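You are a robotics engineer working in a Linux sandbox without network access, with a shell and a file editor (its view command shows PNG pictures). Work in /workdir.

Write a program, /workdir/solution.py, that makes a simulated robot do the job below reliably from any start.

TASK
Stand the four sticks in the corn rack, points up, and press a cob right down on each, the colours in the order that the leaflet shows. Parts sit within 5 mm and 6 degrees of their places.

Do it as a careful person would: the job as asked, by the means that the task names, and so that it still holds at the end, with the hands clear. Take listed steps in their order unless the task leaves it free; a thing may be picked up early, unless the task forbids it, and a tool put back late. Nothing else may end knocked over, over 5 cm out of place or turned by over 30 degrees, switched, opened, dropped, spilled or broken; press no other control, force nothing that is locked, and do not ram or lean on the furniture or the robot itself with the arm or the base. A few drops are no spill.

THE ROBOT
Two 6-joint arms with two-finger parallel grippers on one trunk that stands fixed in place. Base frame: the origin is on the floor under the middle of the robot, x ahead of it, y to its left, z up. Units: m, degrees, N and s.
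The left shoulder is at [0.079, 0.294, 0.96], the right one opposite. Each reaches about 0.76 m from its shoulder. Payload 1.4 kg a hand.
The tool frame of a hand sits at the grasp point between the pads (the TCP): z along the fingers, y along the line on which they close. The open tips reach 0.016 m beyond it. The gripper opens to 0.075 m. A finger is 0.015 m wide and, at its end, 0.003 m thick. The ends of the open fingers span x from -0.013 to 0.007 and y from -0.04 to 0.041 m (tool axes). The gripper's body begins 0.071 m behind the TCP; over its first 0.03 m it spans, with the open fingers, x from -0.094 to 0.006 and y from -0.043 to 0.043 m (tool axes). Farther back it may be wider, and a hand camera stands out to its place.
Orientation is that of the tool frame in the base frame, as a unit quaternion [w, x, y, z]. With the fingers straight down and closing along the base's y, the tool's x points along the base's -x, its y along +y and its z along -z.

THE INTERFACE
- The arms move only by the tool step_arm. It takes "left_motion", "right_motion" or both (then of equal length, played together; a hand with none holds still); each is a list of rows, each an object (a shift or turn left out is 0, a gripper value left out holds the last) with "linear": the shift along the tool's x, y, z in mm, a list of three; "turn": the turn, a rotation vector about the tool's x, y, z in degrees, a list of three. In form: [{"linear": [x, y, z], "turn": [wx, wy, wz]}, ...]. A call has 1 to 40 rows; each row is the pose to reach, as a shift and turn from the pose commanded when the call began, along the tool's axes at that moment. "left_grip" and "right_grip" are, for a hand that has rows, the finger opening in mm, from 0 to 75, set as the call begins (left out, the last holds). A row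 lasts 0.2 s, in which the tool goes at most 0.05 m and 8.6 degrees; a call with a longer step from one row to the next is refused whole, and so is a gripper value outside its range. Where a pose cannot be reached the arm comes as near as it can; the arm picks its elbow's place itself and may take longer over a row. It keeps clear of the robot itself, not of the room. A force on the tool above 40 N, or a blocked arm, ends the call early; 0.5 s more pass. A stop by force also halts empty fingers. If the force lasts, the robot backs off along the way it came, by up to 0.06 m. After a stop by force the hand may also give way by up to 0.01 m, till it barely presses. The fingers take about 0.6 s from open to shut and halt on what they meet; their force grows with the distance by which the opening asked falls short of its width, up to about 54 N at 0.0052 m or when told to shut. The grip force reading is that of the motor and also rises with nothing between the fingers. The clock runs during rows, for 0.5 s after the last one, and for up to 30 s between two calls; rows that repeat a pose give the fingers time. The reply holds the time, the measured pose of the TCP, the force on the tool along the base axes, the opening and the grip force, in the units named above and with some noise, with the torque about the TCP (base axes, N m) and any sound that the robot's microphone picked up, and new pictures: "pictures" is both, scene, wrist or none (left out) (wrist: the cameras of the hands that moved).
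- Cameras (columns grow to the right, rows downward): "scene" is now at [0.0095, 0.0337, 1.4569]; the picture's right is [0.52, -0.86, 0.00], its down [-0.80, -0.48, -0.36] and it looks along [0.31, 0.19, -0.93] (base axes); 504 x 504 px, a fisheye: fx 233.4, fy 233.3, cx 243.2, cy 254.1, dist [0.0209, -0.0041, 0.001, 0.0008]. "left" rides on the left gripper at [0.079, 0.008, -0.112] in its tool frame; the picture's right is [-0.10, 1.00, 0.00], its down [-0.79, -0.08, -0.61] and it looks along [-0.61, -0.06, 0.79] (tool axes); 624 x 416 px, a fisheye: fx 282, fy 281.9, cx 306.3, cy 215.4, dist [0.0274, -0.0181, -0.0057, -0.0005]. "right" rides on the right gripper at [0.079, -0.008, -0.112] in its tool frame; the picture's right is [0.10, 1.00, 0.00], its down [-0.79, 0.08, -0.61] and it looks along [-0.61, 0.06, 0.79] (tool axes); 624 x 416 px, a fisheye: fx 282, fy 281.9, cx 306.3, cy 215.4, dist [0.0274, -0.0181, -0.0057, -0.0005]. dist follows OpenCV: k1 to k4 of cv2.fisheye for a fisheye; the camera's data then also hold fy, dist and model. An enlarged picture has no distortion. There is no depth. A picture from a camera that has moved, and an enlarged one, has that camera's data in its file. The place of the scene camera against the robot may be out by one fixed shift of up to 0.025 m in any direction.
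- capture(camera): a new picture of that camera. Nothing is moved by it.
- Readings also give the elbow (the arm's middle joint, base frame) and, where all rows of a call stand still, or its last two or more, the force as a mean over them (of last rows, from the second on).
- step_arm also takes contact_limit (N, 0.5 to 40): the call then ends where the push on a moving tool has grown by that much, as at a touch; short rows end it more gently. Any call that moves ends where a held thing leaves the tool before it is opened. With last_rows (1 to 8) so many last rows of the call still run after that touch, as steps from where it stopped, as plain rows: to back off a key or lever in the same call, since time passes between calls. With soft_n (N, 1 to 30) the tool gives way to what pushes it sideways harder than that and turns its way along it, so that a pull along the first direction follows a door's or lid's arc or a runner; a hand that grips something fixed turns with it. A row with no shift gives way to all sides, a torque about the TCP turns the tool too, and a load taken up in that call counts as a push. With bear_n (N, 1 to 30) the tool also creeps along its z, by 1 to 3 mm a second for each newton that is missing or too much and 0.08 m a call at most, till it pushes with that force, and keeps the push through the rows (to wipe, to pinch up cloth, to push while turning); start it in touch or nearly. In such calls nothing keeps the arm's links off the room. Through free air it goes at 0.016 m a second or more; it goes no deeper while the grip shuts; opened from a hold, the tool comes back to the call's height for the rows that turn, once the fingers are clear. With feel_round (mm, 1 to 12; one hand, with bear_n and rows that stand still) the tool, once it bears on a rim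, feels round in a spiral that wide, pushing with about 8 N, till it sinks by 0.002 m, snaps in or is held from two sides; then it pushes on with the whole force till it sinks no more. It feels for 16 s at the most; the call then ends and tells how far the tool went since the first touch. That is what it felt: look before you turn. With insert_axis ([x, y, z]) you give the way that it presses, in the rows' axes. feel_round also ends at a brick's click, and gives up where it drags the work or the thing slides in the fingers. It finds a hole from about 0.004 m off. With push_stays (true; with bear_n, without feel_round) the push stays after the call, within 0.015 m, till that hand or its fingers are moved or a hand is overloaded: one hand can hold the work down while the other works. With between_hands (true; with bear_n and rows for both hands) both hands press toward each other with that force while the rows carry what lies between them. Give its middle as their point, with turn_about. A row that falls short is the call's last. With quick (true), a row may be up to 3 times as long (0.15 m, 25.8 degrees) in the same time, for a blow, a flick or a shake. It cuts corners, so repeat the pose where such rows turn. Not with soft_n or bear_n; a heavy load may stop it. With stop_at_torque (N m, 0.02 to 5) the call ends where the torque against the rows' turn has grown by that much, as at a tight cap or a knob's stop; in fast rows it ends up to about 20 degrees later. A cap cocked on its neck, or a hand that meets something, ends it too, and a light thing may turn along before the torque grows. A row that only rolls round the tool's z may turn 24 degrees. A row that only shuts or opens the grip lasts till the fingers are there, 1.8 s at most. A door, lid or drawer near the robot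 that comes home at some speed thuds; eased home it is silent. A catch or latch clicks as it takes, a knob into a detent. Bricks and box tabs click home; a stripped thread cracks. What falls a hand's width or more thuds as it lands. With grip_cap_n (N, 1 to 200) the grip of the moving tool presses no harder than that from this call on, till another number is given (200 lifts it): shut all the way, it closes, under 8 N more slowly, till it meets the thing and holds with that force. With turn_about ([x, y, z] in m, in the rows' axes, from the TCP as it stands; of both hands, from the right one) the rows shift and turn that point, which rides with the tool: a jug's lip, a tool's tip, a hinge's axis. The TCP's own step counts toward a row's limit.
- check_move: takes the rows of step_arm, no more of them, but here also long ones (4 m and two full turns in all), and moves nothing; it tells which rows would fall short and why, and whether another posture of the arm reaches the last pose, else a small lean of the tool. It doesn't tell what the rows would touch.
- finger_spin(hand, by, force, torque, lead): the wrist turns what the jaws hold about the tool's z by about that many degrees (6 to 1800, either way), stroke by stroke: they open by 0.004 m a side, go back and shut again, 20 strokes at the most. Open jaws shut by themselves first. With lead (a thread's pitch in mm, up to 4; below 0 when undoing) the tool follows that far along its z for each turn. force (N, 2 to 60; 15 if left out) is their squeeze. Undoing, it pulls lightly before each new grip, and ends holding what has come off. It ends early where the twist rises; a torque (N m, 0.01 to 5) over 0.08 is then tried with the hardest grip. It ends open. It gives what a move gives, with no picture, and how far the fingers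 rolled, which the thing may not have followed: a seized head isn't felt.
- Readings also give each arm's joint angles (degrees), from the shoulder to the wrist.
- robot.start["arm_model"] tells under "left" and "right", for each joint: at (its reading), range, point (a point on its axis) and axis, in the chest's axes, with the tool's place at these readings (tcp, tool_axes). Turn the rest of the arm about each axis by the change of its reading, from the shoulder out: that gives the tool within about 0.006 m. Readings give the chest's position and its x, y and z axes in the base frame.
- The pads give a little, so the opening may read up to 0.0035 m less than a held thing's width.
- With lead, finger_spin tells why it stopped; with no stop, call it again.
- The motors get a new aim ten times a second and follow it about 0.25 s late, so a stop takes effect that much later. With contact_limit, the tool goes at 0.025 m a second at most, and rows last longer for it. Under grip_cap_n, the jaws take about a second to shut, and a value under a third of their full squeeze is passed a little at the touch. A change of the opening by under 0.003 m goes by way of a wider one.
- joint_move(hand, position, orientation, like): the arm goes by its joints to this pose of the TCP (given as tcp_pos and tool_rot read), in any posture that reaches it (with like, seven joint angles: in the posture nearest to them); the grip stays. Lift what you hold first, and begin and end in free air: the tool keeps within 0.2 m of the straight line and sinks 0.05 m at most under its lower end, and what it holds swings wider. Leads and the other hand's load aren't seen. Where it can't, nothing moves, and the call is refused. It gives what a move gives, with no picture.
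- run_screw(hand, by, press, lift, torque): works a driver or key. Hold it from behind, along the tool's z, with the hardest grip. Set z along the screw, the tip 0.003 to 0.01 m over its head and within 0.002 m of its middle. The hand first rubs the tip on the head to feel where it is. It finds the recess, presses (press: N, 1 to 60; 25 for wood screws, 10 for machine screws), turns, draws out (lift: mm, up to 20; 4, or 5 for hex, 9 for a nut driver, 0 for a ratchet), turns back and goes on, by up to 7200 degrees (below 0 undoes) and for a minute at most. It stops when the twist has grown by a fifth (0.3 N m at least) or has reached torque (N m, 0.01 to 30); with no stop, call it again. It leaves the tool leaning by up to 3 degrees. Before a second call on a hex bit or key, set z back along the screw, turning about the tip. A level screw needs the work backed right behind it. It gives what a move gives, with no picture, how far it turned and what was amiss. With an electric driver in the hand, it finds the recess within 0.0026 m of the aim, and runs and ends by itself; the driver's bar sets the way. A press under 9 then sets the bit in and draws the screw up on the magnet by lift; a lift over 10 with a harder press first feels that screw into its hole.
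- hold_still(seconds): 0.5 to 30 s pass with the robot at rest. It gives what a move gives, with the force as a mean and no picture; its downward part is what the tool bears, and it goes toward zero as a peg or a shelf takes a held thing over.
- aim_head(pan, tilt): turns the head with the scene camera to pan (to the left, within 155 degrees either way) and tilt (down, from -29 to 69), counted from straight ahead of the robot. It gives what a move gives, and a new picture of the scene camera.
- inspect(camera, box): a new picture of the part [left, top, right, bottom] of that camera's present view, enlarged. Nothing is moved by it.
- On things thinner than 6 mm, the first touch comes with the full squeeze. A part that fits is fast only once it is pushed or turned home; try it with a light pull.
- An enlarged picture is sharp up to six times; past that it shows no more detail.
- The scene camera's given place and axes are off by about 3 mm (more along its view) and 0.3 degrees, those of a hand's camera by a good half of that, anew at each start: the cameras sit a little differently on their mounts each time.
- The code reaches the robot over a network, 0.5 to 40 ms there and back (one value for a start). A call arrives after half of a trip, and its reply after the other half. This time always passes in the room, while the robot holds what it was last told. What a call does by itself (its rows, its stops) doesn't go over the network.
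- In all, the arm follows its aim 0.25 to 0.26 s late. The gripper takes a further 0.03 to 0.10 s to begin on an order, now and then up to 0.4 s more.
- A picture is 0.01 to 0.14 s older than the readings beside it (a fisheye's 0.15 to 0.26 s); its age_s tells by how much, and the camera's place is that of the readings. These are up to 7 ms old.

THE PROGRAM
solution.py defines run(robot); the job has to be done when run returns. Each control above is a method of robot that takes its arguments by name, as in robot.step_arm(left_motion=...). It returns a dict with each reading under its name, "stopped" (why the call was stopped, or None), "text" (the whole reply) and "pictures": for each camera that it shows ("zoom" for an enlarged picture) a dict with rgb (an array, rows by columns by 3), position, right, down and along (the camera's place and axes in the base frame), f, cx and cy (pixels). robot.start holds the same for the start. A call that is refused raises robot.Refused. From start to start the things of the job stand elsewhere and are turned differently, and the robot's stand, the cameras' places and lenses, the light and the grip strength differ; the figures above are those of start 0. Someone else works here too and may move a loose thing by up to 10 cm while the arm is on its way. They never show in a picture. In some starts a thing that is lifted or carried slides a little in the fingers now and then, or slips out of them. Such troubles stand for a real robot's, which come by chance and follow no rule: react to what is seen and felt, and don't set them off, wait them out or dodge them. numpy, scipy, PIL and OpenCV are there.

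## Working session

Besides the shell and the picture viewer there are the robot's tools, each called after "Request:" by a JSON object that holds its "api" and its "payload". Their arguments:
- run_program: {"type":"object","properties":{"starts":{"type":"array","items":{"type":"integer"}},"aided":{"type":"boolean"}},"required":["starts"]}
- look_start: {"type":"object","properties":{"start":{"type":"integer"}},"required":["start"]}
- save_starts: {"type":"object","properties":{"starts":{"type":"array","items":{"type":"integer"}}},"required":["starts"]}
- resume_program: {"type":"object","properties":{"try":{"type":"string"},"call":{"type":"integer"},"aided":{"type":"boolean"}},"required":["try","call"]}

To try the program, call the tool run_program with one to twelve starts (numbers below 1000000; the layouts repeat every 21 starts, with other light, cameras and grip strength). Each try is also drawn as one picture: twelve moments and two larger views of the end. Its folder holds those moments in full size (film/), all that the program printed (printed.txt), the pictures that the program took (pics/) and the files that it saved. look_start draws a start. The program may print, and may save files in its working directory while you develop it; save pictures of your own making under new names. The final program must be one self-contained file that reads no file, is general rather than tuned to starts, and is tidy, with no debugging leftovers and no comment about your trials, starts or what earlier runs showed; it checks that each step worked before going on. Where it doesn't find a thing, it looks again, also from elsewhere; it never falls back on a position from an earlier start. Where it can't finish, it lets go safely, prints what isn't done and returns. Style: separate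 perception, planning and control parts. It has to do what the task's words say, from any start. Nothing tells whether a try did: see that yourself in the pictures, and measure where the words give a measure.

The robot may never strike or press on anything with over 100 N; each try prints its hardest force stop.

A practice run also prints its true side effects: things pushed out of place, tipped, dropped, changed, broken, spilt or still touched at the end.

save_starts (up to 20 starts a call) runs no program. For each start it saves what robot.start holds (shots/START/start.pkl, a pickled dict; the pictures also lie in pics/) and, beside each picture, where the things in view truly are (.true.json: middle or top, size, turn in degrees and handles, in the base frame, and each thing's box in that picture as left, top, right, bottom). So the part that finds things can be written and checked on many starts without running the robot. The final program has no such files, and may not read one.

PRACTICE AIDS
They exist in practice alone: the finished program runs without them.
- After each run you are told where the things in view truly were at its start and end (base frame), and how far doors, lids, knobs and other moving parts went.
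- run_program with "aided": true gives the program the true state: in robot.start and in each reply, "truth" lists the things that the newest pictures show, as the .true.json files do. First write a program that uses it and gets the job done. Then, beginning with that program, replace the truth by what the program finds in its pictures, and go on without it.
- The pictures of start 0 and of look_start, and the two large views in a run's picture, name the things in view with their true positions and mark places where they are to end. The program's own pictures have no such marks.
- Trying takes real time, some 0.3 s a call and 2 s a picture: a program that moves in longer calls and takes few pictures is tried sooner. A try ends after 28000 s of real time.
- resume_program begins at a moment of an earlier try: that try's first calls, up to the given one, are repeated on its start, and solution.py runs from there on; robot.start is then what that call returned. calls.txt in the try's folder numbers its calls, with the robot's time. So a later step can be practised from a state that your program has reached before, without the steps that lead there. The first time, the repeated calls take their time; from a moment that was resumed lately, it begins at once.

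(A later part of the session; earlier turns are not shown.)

View /workdir/runs/029_start7/film.png

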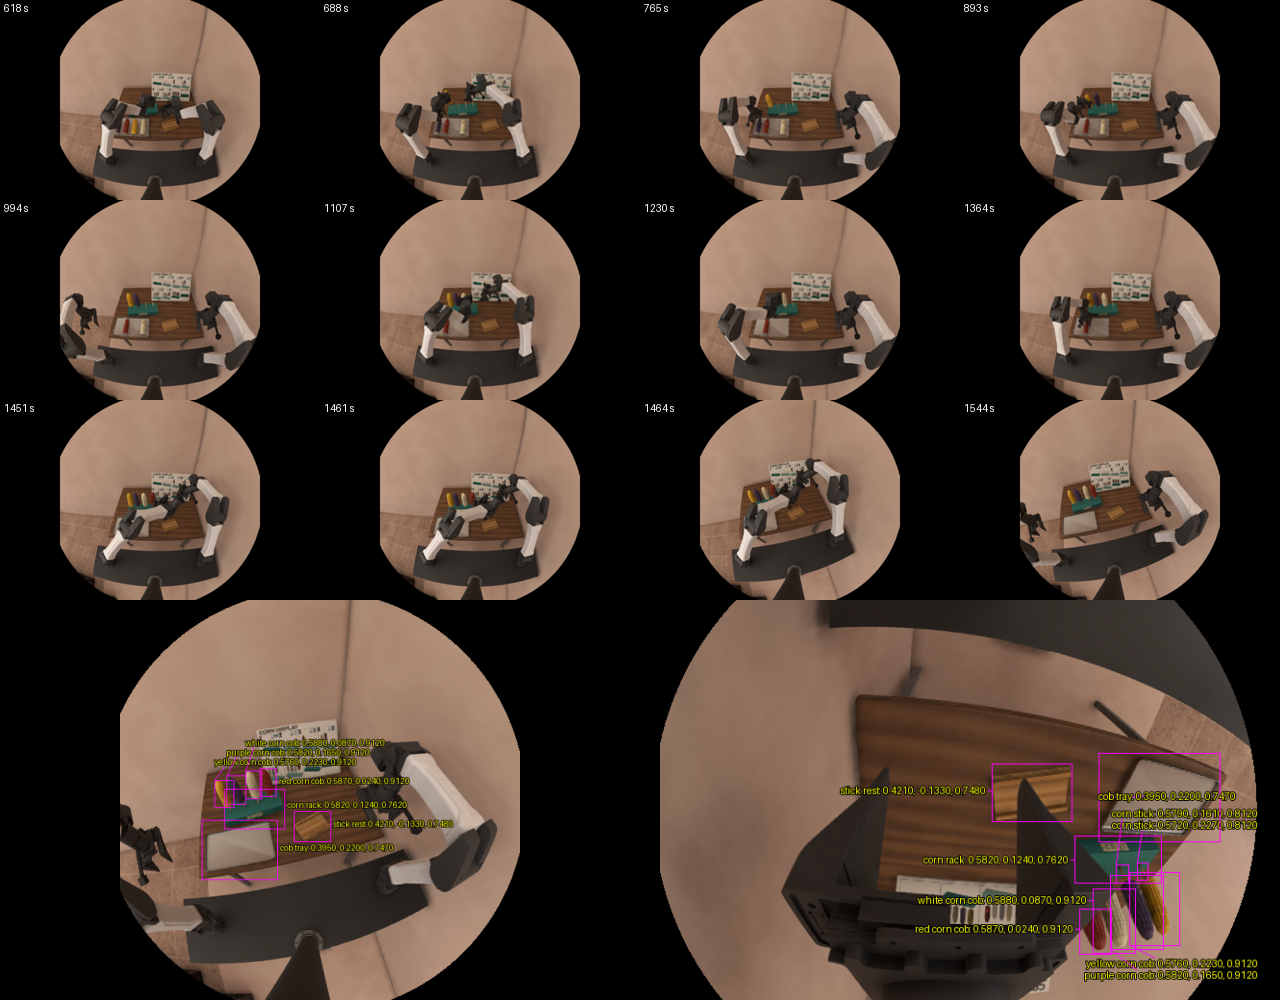

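```bash
cd /workdir/dev; ls; wc -l parts/*.py dbg.py; cat build.sh; ls ../runs | tail -5
```

```text
base.py
build.sh
c6.py
cal.pkl
cal2.pkl
calfit.py
calfit2.py
calfit3.py
calfit4.py
calfit5.py
dbg.py
exp1.py
exp2.py
exp3.py
exp4.py
feas.py
kin0.py
layouts.py
ld.py
lib.py
mont.py
ov.py
parts
parts_v1
plot.py
rackfit0.py
rackfit1.py
scn.py
t1.py
t2.py
t_cal.py
t_fit.py
t_leaf.py
t_lean.py
t_plan.py
t_prof.py
t_spot.py
t_v.py
x5.py
x6.py
x7.py
x8.py
x_common.py
   201 parts/10_geometry.py
    97 parts/20_things.py
   362 parts/30_view.py
   256 parts/40_parts.py
   118 parts/45_table.py
   267 parts/50_room.py
   192 parts/55_grips.py
   234 parts/60_body.py
   288 parts/70_scout.py
   396 parts/80_job.py
   126 dbg.py
  2537 total
#!/bin/bash
# build.sh [extra files]: parts + extras -> solution.py
cd /workdir/dev; cat parts/*.py "$@" > ../solution.py; python3 -m py_compile ../solution.py && wc -l ../solution.py
025_start7
026_start7
027_start7
028_start7
029_start7
```

```bash
cd /workdir/dev; cat parts/70_scout.py
```

```text
# ======================================================================================
# Control: looking round and moving about
# ======================================================================================

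TABLE_AREA = np.array([[0.35, 0.45, TABLE_HEIGHT_GUESS], [0.9, -0.4, TABLE_HEIGHT_GUESS]])
RACK_SPACE = np.r_[RACK_CORNERS, RACK_HOLES + (COB.seat + COB.length) * Z]
SEARCH_SPOTS = np.array([(x, y, TABLE_HEIGHT_GUESS) for x in (0.42, 0.7) for y in (0.3, 0.0, -0.3)])
SEARCH_RADIUS = 0.215
LYING_HEIGHT = {STICK: 0.015, COB: 0.024}       # of the axis over the table, roughly
HEAD_TURNS = np.array([[0, 48], [15, 42], [-15, 54]]) * DEG
SURVEY_LOOKS = 7


def square(middle, radius):
    return middle + radius * heading(np.arange(4) * np.pi / 2)


class Site:
    """What is known of the table, and the robot's ways of finding it out and of getting about."""

    def __init__(self, body):
        self.body, self.calibration = body, body.calibration
        self.sides = (-0.42, 0.6)
        self.leaflet, self.order = None, None
        self.lying = []
        self.placed = {}        # the parts that stand in the rack, by shape and number of the hole

    @property
    def rack(self):
        return self.calibration.rack()

    def hole(self, number):
        return apply(self.rack, RACK_HOLES[number])

    def wanted(self, shape, number):
        """The part that belongs at a hole, as it should stand."""
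        colour = "wood" if shape is STICK else self.order[number]
        return Part(shape, part_pose(self.hole(number) + shape.seat * Z, Z), colour)

    def empty_holes(self):
        return [number for number in HOLE_NUMBERS if (STICK, number) not in self.placed]

    def room(self, hand=None, without=(), headroom=0.0):
        """The room as it is for one arm, or with no arm in it."""
        boxes = [(self.rack @ pose_of(RACK_HEIGHT / 2 * Z), np.r_[RACK_HALF, RACK_HEIGHT / 2])]
        if self.leaflet is not None:
            boxes.append((self.leaflet @ pose_of([0, LEAFLET_SIZE[1] / 2, -0.1]), np.r_[LEAFLET_SIZE / 2, 0.1] + 0.008))
        parts = [part for part in self.lying + list(self.placed.values()) if part not in without]
        return Room(self.rack[2, 3] + headroom, self.sides, boxes, parts, hand and self.body.balls(OTHER[hand]))

    def hidden(self, view, part, points):
        """Which points of a part the arms or other things hide from a view."""
        itself = [other for other in self.room().parts if np.linalg.norm(other.middle - part.middle) < 0.03]
        hidden = self.room(without=itself).hides(view.eye, points)
        for hand in HANDS:
            arm = arm_balls(hand, self.body.joints(hand), self.body.opening(hand))
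            hidden |= hidden_by_balls(view.eye, points, *arm)
        return hidden

    # ---- moving about

    def check_move(self, hand, stopped):
        if self.body.load[hand] and not self.body.holds(hand):
            part, self.body.load[hand] = self.body.load[hand].part, None
            self.body.relax(hand)
            raise Trouble(f"the {part} has slipped out of the {hand} hand")
        if stopped:
            raise Trouble(f"the {hand} arm was stopped ({stopped})")

    def go_to_any(self, hand, postures, headroom=0.0):
        """Take an arm to the first of these postures that has a free path; returns whether one has."""
        body, room = self.body, self.room(hand, headroom=headroom)
        for q in postures:
            if np.abs(body.joints(hand) - q).max() < 1.5 * DEG:
                return True
            path = plan_path(room, hand, body.joints(hand), q, body.opening(hand), body.load[hand])
            if path is not None:
                self.check_move(hand, body.follow(hand, path))
                return True
        return False

    def go(self, hand, q, headroom=0.0):
        if not self.go_to_any(hand, [q], headroom):
            raise Trouble(f"no free path for the {hand} arm")

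    def glide(self, hand, pose, stride=0.02):
        self.check_move(hand, self.body.glide(hand, pose, stride))

    def draw_back(self, hand):
        body = self.body
        self.glide(hand, plan_retreat(self.room(hand), hand, body.pose(hand), body.opening(hand), body.load[hand]))

    def park(self, *hands, headroom=0.0):
        """Take arms out of the way; one that is hemmed in goes last."""
        hands = sorted(hands, key=lambda hand: np.abs(self.body.joints(hand) - PARK[hand]).sum())
        for hand in [hand for hand in hands if not self.go_to_any(hand, [PARK[hand]], headroom)]:
            if not self.go_to_any(hand, [PARK[hand]]):
                self.draw_back(hand)
                self.go(hand, PARK[hand])

    # ---- the first survey

    def survey(self):
        """Find the rack, the leaflet and the parts, and calibrate the robot on the rack."""
        self.park(*HANDS, headroom=0.1)
        for pan, tilt in HEAD_TURNS:
            self.body.turn_head(pan, tilt)
            overview = self.body.look("scene", TABLE_AREA, margin=0.0)
            if self.find_rack(overview) and self.find_leaflet(overview):
                break
        else:
            raise Trouble("the rack or the leaflet is not in sight")
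        beside = self.body.look("scene", square(np.array([self.rack[0, 3], -0.5, self.rack[2, 3]]), 0.22))
        self.sides = (right_edge(beside, self.rack[:3, 3]) + 0.02, self.sides[1])
        for hand in HANDS:
            self.calibrate(hand)
        if label_side([sight for sight, _ in self.calibration.sights]) < 0:
            self.calibration.turn_rack_round()
        self.calibration.settle()
        self.find_leaflet(self.body.place(overview))
        self.search_table()

    def find_rack(self, overview):
        rough = spot_rack(overview, self.rack[2, 3])
        if rough is None:
            return False
        if rough[:3, 0] @ self.rack[:3, 0] < 0:
            rough = rough @ spun(np.pi)
        trial = copy.deepcopy(self.calibration)
        trial.restart_rack(rough)
        view = self.body.look("scene", apply(rough, RACK_CORNERS))
        sight = sight_rack(view, rough, trial.doubt_against_rack(view), self.empty_holes())
        if sight is None or not trial.learn(sight):
            return False
        self.calibration = self.body.calibration = trial
        self.placed = {place: self.wanted(*place) for place in self.placed}
        return True

    def find_leaflet(self, overview):
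        leaflet = find_leaflet(overview, self.rack)
        if leaflet is None:
            return False
        self.leaflet = leaflet
        last_picture = np.array([[0.25, 0, 0], [0.5, 0.45, 0]]) * np.r_[LEAFLET_SIZE, 0]
        for corners, margin in ((last_picture, 0.2), (LEAFLET_CORNERS, 0.05)):
            self.order = self.order or read_order(self.body.look("scene", apply(leaflet, corners), margin), leaflet)
        return self.order is not None

    def tour(self, hand, count):
        """Take a hand's camera to one place after another from which it sees the rack."""
        self.body.grip(hand, WIDE_OPEN)
        for q in survey_postures(self.room(hand, headroom=0.03), hand, self.rack, count):
            if self.go_to_any(hand, [q], headroom=0.05):
                yield
        self.park(hand, headroom=0.05)

    def calibrate(self, hand):
        learned = 0
        for count in (SURVEY_LOOKS, 2 * SURVEY_LOOKS):
            for _ in self.tour(hand, count):
                view = self.body.look(hand, apply(self.rack, RACK_CORNERS), margin=0.3)
                sight = sight_rack(view, self.rack, view.doubt)
                learned += sight is not None and self.calibration.learn(sight)
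            if learned >= 4:
                return
        raise Trouble(f"the {hand} camera cannot make out the rack")

    # ---- the rack and what stands in it

    def look_at_rack(self, camera):
        """A view of the rack and all that it may hold, with the marks of the rack's edges if they are found."""
        view = self.body.look(camera, apply(self.rack, RACK_SPACE), margin=0.05)
        sight = sight_rack(view, self.rack, view.doubt, self.empty_holes())
        return view, sight and replace(sight.marks, points=apply(self.rack, sight.marks.points))

    def fit_standing(self, part, looks):
        """The fit of a part that should stand in the rack, or None if it is not seen there."""
        fit = Fit([view for view, _ in looks], [Guess(part, standing_doubt(part.shape))], self.hidden,
                  {v: marks for v, (_, marks) in enumerate(looks) if marks})
        return fit if fit.agreement(0) > 0.6 else None

    def check_rack(self):
        if rack_strays(self.body.look("scene", apply(self.rack, RACK_SPACE), margin=0.05), self.rack, self.leaflet):
            raise Trouble("the rack has been moved")

    def follow_rack(self):
        """A look at the rack with the scene camera, after finding it anew if it has moved."""
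        view, marks = self.look_at_rack("scene")
        if marks and np.percentile(np.abs(marks.misses(view, view.pose)), 85) < 2.0:
            return view, marks
        for pan, tilt in HEAD_TURNS:
            self.body.turn_head(pan, tilt)
            if self.find_rack(self.body.look("scene", TABLE_AREA, margin=0.0)):
                return self.look_at_rack("scene")
        raise Trouble("the rack is not in sight")

    def take_stock(self, unsure):
        """Check what stands in the rack, and look for a part at the unsure place too.

        Returns, for each place, how far the part that stands there is seen to be off it.
        """
        look, offsets = self.follow_rack(), {}
        places = [place for place in self.placed if place[0] is COB or (COB, place[1]) not in self.placed]
        for place in places + [unsure] * (unsure is not None and unsure not in self.placed):
            part = self.wanted(*place)
            fit = self.fit_standing(part, [look])
            if fit is None and place in self.placed:
                fit = self.look_closer(part)
            self.placed.pop(place, None)
            if fit is not None:
                self.placed[place], offsets[place] = part, fit.offset(0)
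        return offsets

    def look_closer(self, part):
        """Fit a standing part from the hands' cameras; None if they don't see it either."""
        for hand in HANDS:
            if self.body.load[hand] is None:
                for _ in self.tour(hand, 3):
                    if fit := self.fit_standing(part, [self.look_at_rack(hand)]):
                        self.park(hand)
                        return fit
        return None

    # ---- lying parts

    def parts_in(self, view, colour, around, radius):
        """The lying parts of a colour that a view shows near a point."""
        height = self.rack[2, 3] + LYING_HEIGHT[shape_of(colour)]
        parts = []
        for spotted in spot_parts(view, colour, np.r_[around[:2], height], radius):
            line = np.linspace(view.eye, spotted.middle, 300)
            if any(distance_to_part(line, part).min() < 0.004 for part in self.placed.values()):
                continue
            on_top = view.on_level(view.project(spotted.middle), self.hole(0)[2] + spotted.shape.radius)
            if np.all(np.abs(apply(inverse(self.rack), on_top)[:2]) < RACK_HALF):
                spotted.pose = shifted(spotted.pose, on_top - spotted.middle)
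            parts.append(confirm_part(view, spotted, self.hidden))
        return [part for part in parts if part]

    def search_near(self, around, camera="scene"):
        """Bring up to date which parts lie near a point."""
        around = np.r_[around[:2], self.rack[2, 3] + 0.02]
        view = self.body.look(camera, square(around, SEARCH_RADIUS + 0.04), margin=0.0)
        away = [part.colour for part in self.placed.values() if part.shape is COB]
        away += [load.part.colour for load in self.body.load.values() if load and load.part.shape is COB]
        for colour in ["wood"] * bool(self.empty_holes()) + [colour for colour in COB_COLOURS if colour not in away]:
            found = self.parts_in(view, colour, around, SEARCH_RADIUS)
            reach = SEARCH_RADIUS - 0.03 if camera == "scene" else 0.0
            self.lying = found + [part for part in self.lying if part.colour != colour or (
                np.linalg.norm(part.middle - around) > reach
                and all(np.linalg.norm(part.middle - new.middle) > 0.02 for new in found))]

    def search_table(self):
        self.lying = []
        for spot in SEARCH_SPOTS:
            self.search_near(spot)

    def searches(self):
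        """Look over the table again and again, from ever other places."""
        for pan, tilt in HEAD_TURNS[::-1]:
            self.body.turn_head(pan, tilt)
            self.search_table()
            yield
        for hand in HANDS:
            self.body.grip(hand, WIDE_OPEN)
            for spot in SEARCH_SPOTS[SIGN[hand] * SEARCH_SPOTS[:, 1] >= 0]:
                if self.go_to_any(hand, overhead_postures(self.room(hand), hand, spot), headroom=0.04):
                    self.search_near(spot, hand)
                    yield
            self.park(hand)

    def known(self, colour):
        """The lying parts of a colour: those on the rack first, then from left to right, the doubtful ones last."""
        best = sorted((part for part in self.lying if part.colour == colour), key=lambda part: -part.merit)
        best = best[:len(self.empty_holes()) if colour == "wood" else 1]
        return sorted(best, key=lambda part: (part.merit < 0.75 * best[0].merit, part.middle[2] < self.hole(0)[2],
                                              -part.middle[1]))

    def find(self, colour):
        """The lying parts of a colour, freshly seen."""
        if self.known(colour):
            self.search_near(self.known(colour)[0].middle)
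        if not self.known(colour) and not any(self.known(colour) for _ in self.searches()):
            raise Trouble(f"no {name_of(colour)} is in sight")
        self.park(*HANDS)
        return self.known(colour)
```

```bash
cd /workdir/dev; cat parts/80_job.py
```

```text
# ======================================================================================
# Control: the job
# ======================================================================================

ATTEMPTS = 8                        # for each part
PUSHES = {STICK: (4.0,), COB: (9.0, 11.0, 13.0)}        # in N; a cob gets the next one till it snaps home
LIGHT_GRIP = 1.5                    # in N: a standing cob can swivel between the pads
ROCKING = (-0.008, 0.003)           # where a cob's middle is taken to centre its stick's foot
WELL_PLACED, MISPLACED = 0.0044, 0.0065     # how far off a cob may be: when let go, and when seen later from afar


@dataclass
class Aim:
    """What the cameras tell of the way into a hole or on to a stick, by the working arm's readings."""
    mouth: np.ndarray           # the point at which the held part's foot has to enter
    home: np.ndarray            # where its foot has to end
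    up: np.ndarray
    doubt: float                # of the foot's place beside the mouth


def poised(tool, seat, foot, axis):
    """The tool pose, near this one, that holds a part with its foot at a point and along an axis."""
    part = tool @ seat
    return pose_of(foot, swing(part[:3, 2], axis) @ part[:3, :3]) @ inverse(seat)


class Job:
    """Takes the parts, one after the other, from where they lie to their places."""

    def __init__(self, robot):
        self.body = Body(robot)
        self.site = Site(self.body)
        self.origin = None              # the part last picked up, as it lay
        self.pressed = set()            # the places of the cobs that are right down and upright
        self.attempts = Counter()       # by place

    def left_to_do(self):
        """The places, as shape and number of the hole, that are not done yet."""
        return ([(STICK, number) for number in self.site.empty_holes()]
                + [(COB, number) for number in HOLE_NUMBERS if (COB, number) not in self.pressed])

    def next_place(self):
        return next(iter(self.left_to_do()), None)

    def holder(self):
        return next((hand for hand in HANDS if self.body.load[hand]), None)

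    def do(self):
        self.site.survey()
        self.work()

    def work(self):
        """Fill the places in their order, with a look at the result after each; a step that fails is tried again."""
        place, failed = self.next_place(), False
        while place and self.attempts[place] < ATTEMPTS:
            self.attempts[place] += 1
            try:
                if failed:
                    self.recover(place)
                if place == self.next_place():
                    self.supply(*place)
                    self.site.park(*HANDS)
                    self.review(None)
                place, failed = self.next_place(), False
            except (Trouble, np.linalg.LinAlgError) as trouble:
                print(f"{place[0].name} {place[1] + 1}: {trouble}")
                failed = True

    def review(self, unsure):
        """Look at the rack; a cob that has come off its place has to be done again."""
        offsets = self.site.take_stock(unsure)
        self.pressed = {place for place in self.pressed if place in offsets
                        and (np.linalg.norm(offsets[place]) < MISPLACED or self.attempts[place] > 2)}

    def get_clear(self):
        """Take the hands out of any tight spot, an empty one first, and park them."""
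        body = self.body
        for hand in sorted(HANDS, key=lambda hand: body.load[hand] is not None):
            if not body.holds(hand):
                body.load[hand] = None
                body.relax(hand)
                if body.opening(hand) < 0.05:
                    body.grip(hand, body.opening(hand) + 0.015)
            if self.site.room(hand).clearance(hand, body.joints(hand), body.opening(hand), body.load[hand]) < 0.015:
                self.site.draw_back(hand)
        self.site.park(*HANDS)

    def recover(self, place):
        """After a failed step, find out anew where everything is."""
        self.get_clear()
        self.review(None if self.holder() else place)
        self.site.search_table()
        if self.holder() and (self.attempts[place] % 3 == 0 or place != self.next_place()):
            self.lay_down(self.holder())

    def wind_up(self):
        """Leave the hands empty and clear, and tell what is not done."""
        try:
            self.get_clear()
            if self.holder():
                self.lay_down(self.holder())
        except Trouble as trouble:
            print(trouble)
        for shape, number in self.left_to_do():
            print(f"not done: {shape.name} {number + 1}")

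    def supply(self, shape, number):
        """Bring the right part to its place at a hole."""
        site, wanted = self.site, self.site.wanted(shape, number)
        if (shape, number) in site.placed:
            return self.press_again(number)
        stick = [site.placed[STICK, number]] if shape is COB else []
        if self.holder() is None:
            self.fetch(wanted, stick, whim=0.4 * (self.attempts[shape, number] // 3))
        route = Route(site.room(without=stick), shape, wanted.pose)
        for _ in range(3):
            hand = self.holder()
            grip = inverse(self.body.load[hand].seat)[None]
            if route.direct(hand, grip)[0] + 0.2 > route.onward(hand, grip).max():
                break
            self.pass_over(hand, route)
        return self.set_in(self.holder(), number, wanted, stick)

    # ---- picking up and laying down

    def fetch(self, wanted, stick, whim):
        site = self.site
        for part in site.find(wanted.colour):
            route = Route(site.room(without=stick + [part]), part.shape, wanted.pose)
            hand, grip = plan_pick(site.room(without=[part]), part, route, whim)
            if hand:
                return self.pick(hand, part, grip)
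        raise Trouble(f"the {wanted} is out of reach")

    def close_on(self, hand, part):
        """Shut the fingers; if they don't find the part between them, open them again."""
        self.body.grip(hand, 0.0)
        if not 1.1 * part.shape.radius < self.body.opening(hand) < 2 * part.shape.radius + 0.004:
            self.body.grip(hand, HANDLING[part.shape].opening)
            raise Trouble(f"the {hand} hand missed the {part}")

    def reach(self, hand, tool):
        """Take the open fingers straight to a pose round a part; returns how far they stay from it."""
        body, ahead = self.body, tool[:3, 2]
        self.site.glide(hand, backed(tool, 0.045))
        missing = body.approach(hand, backed(tool, 0.035), ahead, 0.0015)
        body.feed(hand, (0.033 + missing @ ahead) * ahead, stride=0.007)
        return np.linalg.norm(body.creep(hand, tool, 0.002, rounds=3))

    def pick(self, hand, part, grip):
        body, site, opening = self.body, self.site, HANDLING[part.shape].opening
        body.grip(hand, WIDE_OPEN)
        site.go(hand, solve_joints(hand, backed(part.pose @ grip, STAND_OFF)))
        seen = site.parts_in(body.look(hand, part.ends, margin=0.3), part.colour, part.middle, 0.022)
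        seen = [other for other in seen if other.axis @ part.axis > 0.97]
        if not seen:
            raise Trouble(f"the {part} is not where it was")
        part.pose = max(seen, key=lambda other: other.merit).pose
        body.grip(hand, opening)
        if self.reach(hand, above_table(part.pose @ grip, opening, site.rack[2, 3])) > 0.008:
            raise Trouble(f"something keeps the {hand} hand from the {part}")
        self.close_on(hand, part)
        site.lying.remove(part)
        self.origin = replace(part)
        body.set_load(hand, Load(part, inverse(body.pose(hand)) @ part.pose))
        site.draw_back(hand)
        self.look_at_load(hand, [hand])

    def lay_down(self, hand):
        body, site, load = self.body, self.site, self.body.load[hand]
        tool = plan_lay_down(site.room(hand), hand, load, self.origin)
        site.go(hand, solve_joints(hand, shifted(tool, HOVER * Z)))
        site.glide(hand, tool, stride=0.008)
        site.lying.append(body.held(hand))
        body.set_load(hand, None)
        body.grip(hand, HANDLING[load.part.shape].opening)
        site.draw_back(hand)
        site.park(hand)

    # ---- held parts

    def fit_load(self, hand, views, others=(), anchors=None):
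        """Fit a hand's load, and other parts, to views of which the first is that hand's; its seat is renewed."""
        self.site.check_move(hand, None)
        load = self.body.load[hand]
        for looseness in (1.0, 3.0):
            guess = Guess(replace(self.body.held(hand)), held_doubt(load.seat, looseness), hand)
            fit = Fit(views, list(others) + [guess], self.site.hidden, anchors)
            if fit.agreement(len(others), 0) > 0.6:
                load.seat = inverse(self.body.pose(hand)) @ fit.as_seen(0, fit.part_pose(len(others)))
                return fit
        raise Trouble(f"the {load.part} in the {hand} hand cannot be made out")

    def look_at_load(self, hand, cameras):
        ends = self.body.held(hand).ends
        return self.fit_load(hand, [self.body.look(camera, ends, margin=0.25) for camera in cameras])

    def pass_over(self, giver, route):
        body, site, taker = self.body, self.site, OTHER[giver]
        load = body.load[giver]
        part, opening = load.part, HANDLING[load.part.shape].opening
        place = np.array([np.clip(self.origin.middle[0] + 0.04, 0.42, 0.52), 0.0, site.rack[2, 3] + 0.17])
        q, grip = plan_hand_over(site.room(), giver, load, route, place)
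        site.park(taker)
        site.go(giver, q)
        body.grip(taker, WIDE_OPEN)
        site.go(taker, solve_joints(taker, backed(body.held(giver).pose @ grip, STAND_OFF)))
        fit = self.look_at_load(giver, [giver, taker])
        if fit.agreement(0, 1) < 0.6:
            raise Trouble(f"the {taker} hand does not see the {part}")
        if hand_gaps(part.shape, inverse(load.seat), grip) < 0.003:
            raise Trouble(f"the {part} has slid too far to be passed as planned")
        pose, giving = fit.as_seen(1, fit.part_pose(0)), body.pose(giver)
        body.grip(taker, opening)
        if self.reach(taker, pose @ grip) > 0.006 or np.linalg.norm(difference(giving, body.pose(giver))[:3]) > 0.006:
            raise Trouble(f"the hands are in each other's way at the {part}")
        site.check_move(giver, None)
        self.close_on(taker, part)
        body.set_load(giver, None)
        body.set_load(taker, Load(part, inverse(body.pose(taker)) @ pose))
        body.grip(giver, opening)
        site.draw_back(giver)
        self.look_at_load(taker, [taker, giver])

    # ---- setting in

    def take_aim(self, hand, number, stick, cameras):
        """Measure the held part against its hole, or against its stick."""
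        body, site = self.body, self.site
        part, hole = body.held(hand), site.hole(number)
        sought = np.r_[part.ends, [hole + 0.02 * Z * (1 if stick else -1)]]
        views = [body.look(camera, sought, margin=0.12) for camera in cameras]
        if stick:
            fit = self.fit_load(hand, views, [Guess(stick[0], pose_doubt(0.001, 2 * DEG, -STICK.seat / 2))])
        else:
            marks = {v: find_hole(view, hole) for v, view in enumerate(views)}
            fit = self.fit_load(hand, views, anchors={v: found for v, found in marks.items() if found})

        def mouth(state=None):
            return apply(fit.part_pose(0, state), STICK.length * Z) if stick else hole

        home = apply(fit.part_pose(0), -STICK.seat / 2 * Z) - STICK.seat / 2 * Z if stick else hole
        doubt = fit.doubt_of(lambda state: (fit.part_pose(len(stick), state)[:3, 3] - mouth(state))[:2])
        frame = fit.as_seen(0, np.eye(4))
        return Aim(apply(frame, mouth()), apply(frame, home + part.shape.seat * Z), frame[:3, 2],
                   np.sqrt(np.trace(doubt)))

    def post_watch(self, hand, number, stick, eyes):
        """Send the other hand to where it sees the hole, or the stick's point, from another side than these eyes."""
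        body, site, helper = self.body, self.site, OTHER[hand]
        mouth = site.hole(number) + (STICK.length + STICK.seat if stick else 0.0) * Z
        load = body.load[hand]
        stages = [poised(body.pose(hand), load.seat, mouth + height * Z, Z) for height in (0.03, 0.0, -0.04)]
        balls = [arm_balls(hand, solve_joints(hand, stage), WIDE_OPEN) for stage in stages]
        room = replace(site.room(without=stick), other_arm=tuple(map(np.concatenate, zip(*balls))))
        wanted = mouth + np.outer(np.linspace(-0.08 if stick else 0, load.part.shape.length, 14), Z)
        body.grip(helper, WIDE_OPEN)
        site.go_to_any(helper, watch_postures(room, helper, mouth + np.outer([0.002, 0.012], Z), wanted, eyes))

    def line_up(self, hand, number, stick):
        """Bring the held part's foot just over its hole, or over its stick's point."""
        body, load = self.body, self.body.load[hand]
        tolerance = 0.0012 if stick else 0.0007
        cameras = [hand, OTHER[hand]]
        eyes = [apply(body.pose(hand), CAMERA_SEAT[hand])]
        self.post_watch(hand, number, stick, eyes)
        self.site.check_rack()
        doubts = 0
        for _ in range(8):
            aim = self.take_aim(hand, number, stick, cameras)
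            part = body.held(hand)
            offset = part.at(0) - aim.mouth
            height, aside = offset @ aim.up, np.linalg.norm(np.cross(offset, aim.up))
            sure = aim.doubt < tolerance
            if sure and aside < 2 * tolerance and height < 0.009 and angle_between(part.axis, aim.up) < 2 * DEG:
                return aim
            if not sure and height < 0.018:
                doubts += 1
                if doubts == 1:
                    cameras.append("scene")
                else:
                    eyes.append(apply(body.pose(OTHER[hand]), CAMERA_SEAT[OTHER[hand]]))
                    self.post_watch(hand, number, stick, eyes)
            over = aim.mouth + (0.006 if aim.doubt < 0.002 else 0.012) * aim.up
            body.approach(hand, poised(body.pose(hand), load.seat, over, aim.up), -aim.up, tolerance)
        raise Trouble(f"the {load.part} cannot be lined up")

    def enter(self, hand, aim):
        """Feed the part's foot in at the mouth; if it lands beside it, lift it again."""
        body, seat = self.body, self.body.load[hand].seat
        over = poised(body.pose(hand), seat, aim.mouth + 0.004 * aim.up, aim.up)
        body.approach(hand, over, -aim.up, 0.0004, rounds=4)
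        short = -body.feed(hand, -0.016 * aim.up, stride=0.002) @ aim.up
        self.site.check_move(hand, None)
        if short > 0.006:
            self.site.glide(hand, shifted(over, 0.008 * aim.up), stride=0.01)
        return short <= 0.006

    def press(self, hand):
        """Push the held part down; returns whether it was heard to snap home."""
        body, load, snaps = self.body, self.body.load[hand], self.body.snaps
        for force in PUSHES[load.part.shape]:
            if body.snaps == snaps:
                body.push(hand, -force * Z, load.seat[:3, 3])
        return body.snaps > snaps

    def set_in(self, hand, number, wanted, stick):
        body, site, load = self.body, self.site, self.body.load[hand]
        tools, scores = best_placing(site.room(without=stick), hand, inverse(load.seat)[None], wanted.shape, wanted.pose)
        if scores[0] <= 0:
            raise Trouble(f"the {hand} hand cannot bring the {wanted} to its place")
        site.park(OTHER[hand])
        site.go(hand, solve_joints(hand, shifted(tools[0], HOVER * Z)))
        for _ in range(6):
            aim = self.line_up(hand, number, stick)
            if self.enter(hand, aim):
                break
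        else:
            raise Trouble(f"the {wanted} does not go in")
        home = poised(body.pose(hand), load.seat, aim.home, aim.up)
        body.feed(hand, home[:3, 3] - body.pose(hand)[:3, 3])
        if not self.press(hand) and (body.held(hand).at(0) - aim.home) @ aim.up > 0.006:
            site.glide(hand, shifted(home, 0.052 * aim.up), stride=0.008)
            raise Trouble(f"the {wanted} does not go right down")
        site.placed[wanted.shape, number] = wanted
        body.load[hand] = None
        if stick:
            self.straighten(hand, number, [hand, OTHER[hand], "scene"])
        body.grip(hand, HANDLING[wanted.shape].opening)
        site.draw_back(hand)

    # ---- standing cobs

    def offset_of(self, cob, cameras):
        fit = self.site.fit_standing(cob, [self.site.look_at_rack(camera) for camera in cameras])
        if fit is None:
            raise Trouble(f"the {cob} is not seen on its stick")
        return fit.offset(0)

    def straighten(self, hand, number, cameras):
        """Let go of a cob so that it stays nearly upright.

        Its stick has play in the hole, and tips the farther, the farther its foot lies off the middle.
        Rocking the cob right over one way and a little the other levers the foot to the middle.
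        """
        body, cob = self.body, self.site.placed[COB, number]
        tool, foot = body.pose(hand), self.site.placed[STICK, number].at(0)
        lever = (tool[2, 3] - foot[2]) / (cob.middle[2] - foot[2])
        ahead = unit(np.cross(tool[:3, 1], Z))      # along the pads
        offset = self.offset_of(cob, cameras)
        upright = tool[:3, 3] - lever * offset
        for _ in range(5):
            if offset[2] > WELL_PLACED:
                raise Trouble(f"the {cob} is not right down")
            body.grip(hand, 0.0, LIGHT_GRIP)
            for reach in ROCKING:
                body.sway(hand, upright + lever * reach * ahead)
            body.grip(hand, HANDLING[COB].opening)
            offset = self.offset_of(cob, cameras)
            if np.linalg.norm(offset) < WELL_PLACED:
                break
            upright += ((body.pose(hand)[:3, 3] - lever * offset - upright) @ ahead) * ahead
        self.pressed.add((COB, number))

    def press_again(self, number):
        """Take hold of a cob that is on its stick already, press it down and straighten it."""
        body, site = self.body, self.site
        cob = site.placed[COB, number]
        room = site.room(without=[cob, site.placed[STICK, number]])
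        route = Route(room, COB, cob.pose)
        hand = max(HANDS, key=lambda hand: route.direct(hand, route.grips).max())
        grip = route.grips[route.direct(hand, route.grips).argmax()]
        tools, scores = best_placing(room, hand, grip[None], COB, cob.pose)
        if scores[0] <= 0:
            raise Trouble(f"the {cob} is out of reach")
        body.grip(hand, WIDE_OPEN)
        site.go(hand, solve_joints(hand, backed(tools[0], STAND_OFF)))
        tool = shifted(tools[0], self.offset_of(cob, [hand, "scene"]))
        body.grip(hand, HANDLING[COB].opening)
        if self.reach(hand, tool) > 0.008:
            raise Trouble(f"something keeps the {hand} hand from the {cob}")
        self.close_on(hand, cob)
        body.load[hand] = Load(cob, inverse(tools[0]) @ cob.pose)
        self.press(hand)
        body.load[hand] = None
        self.straighten(hand, number, [hand, "scene"])
        site.draw_back(hand)


def run(robot):
    job = Job(robot)
    try:
        job.do()
    except Trouble as trouble:
        print(trouble)
    job.wind_up()
```

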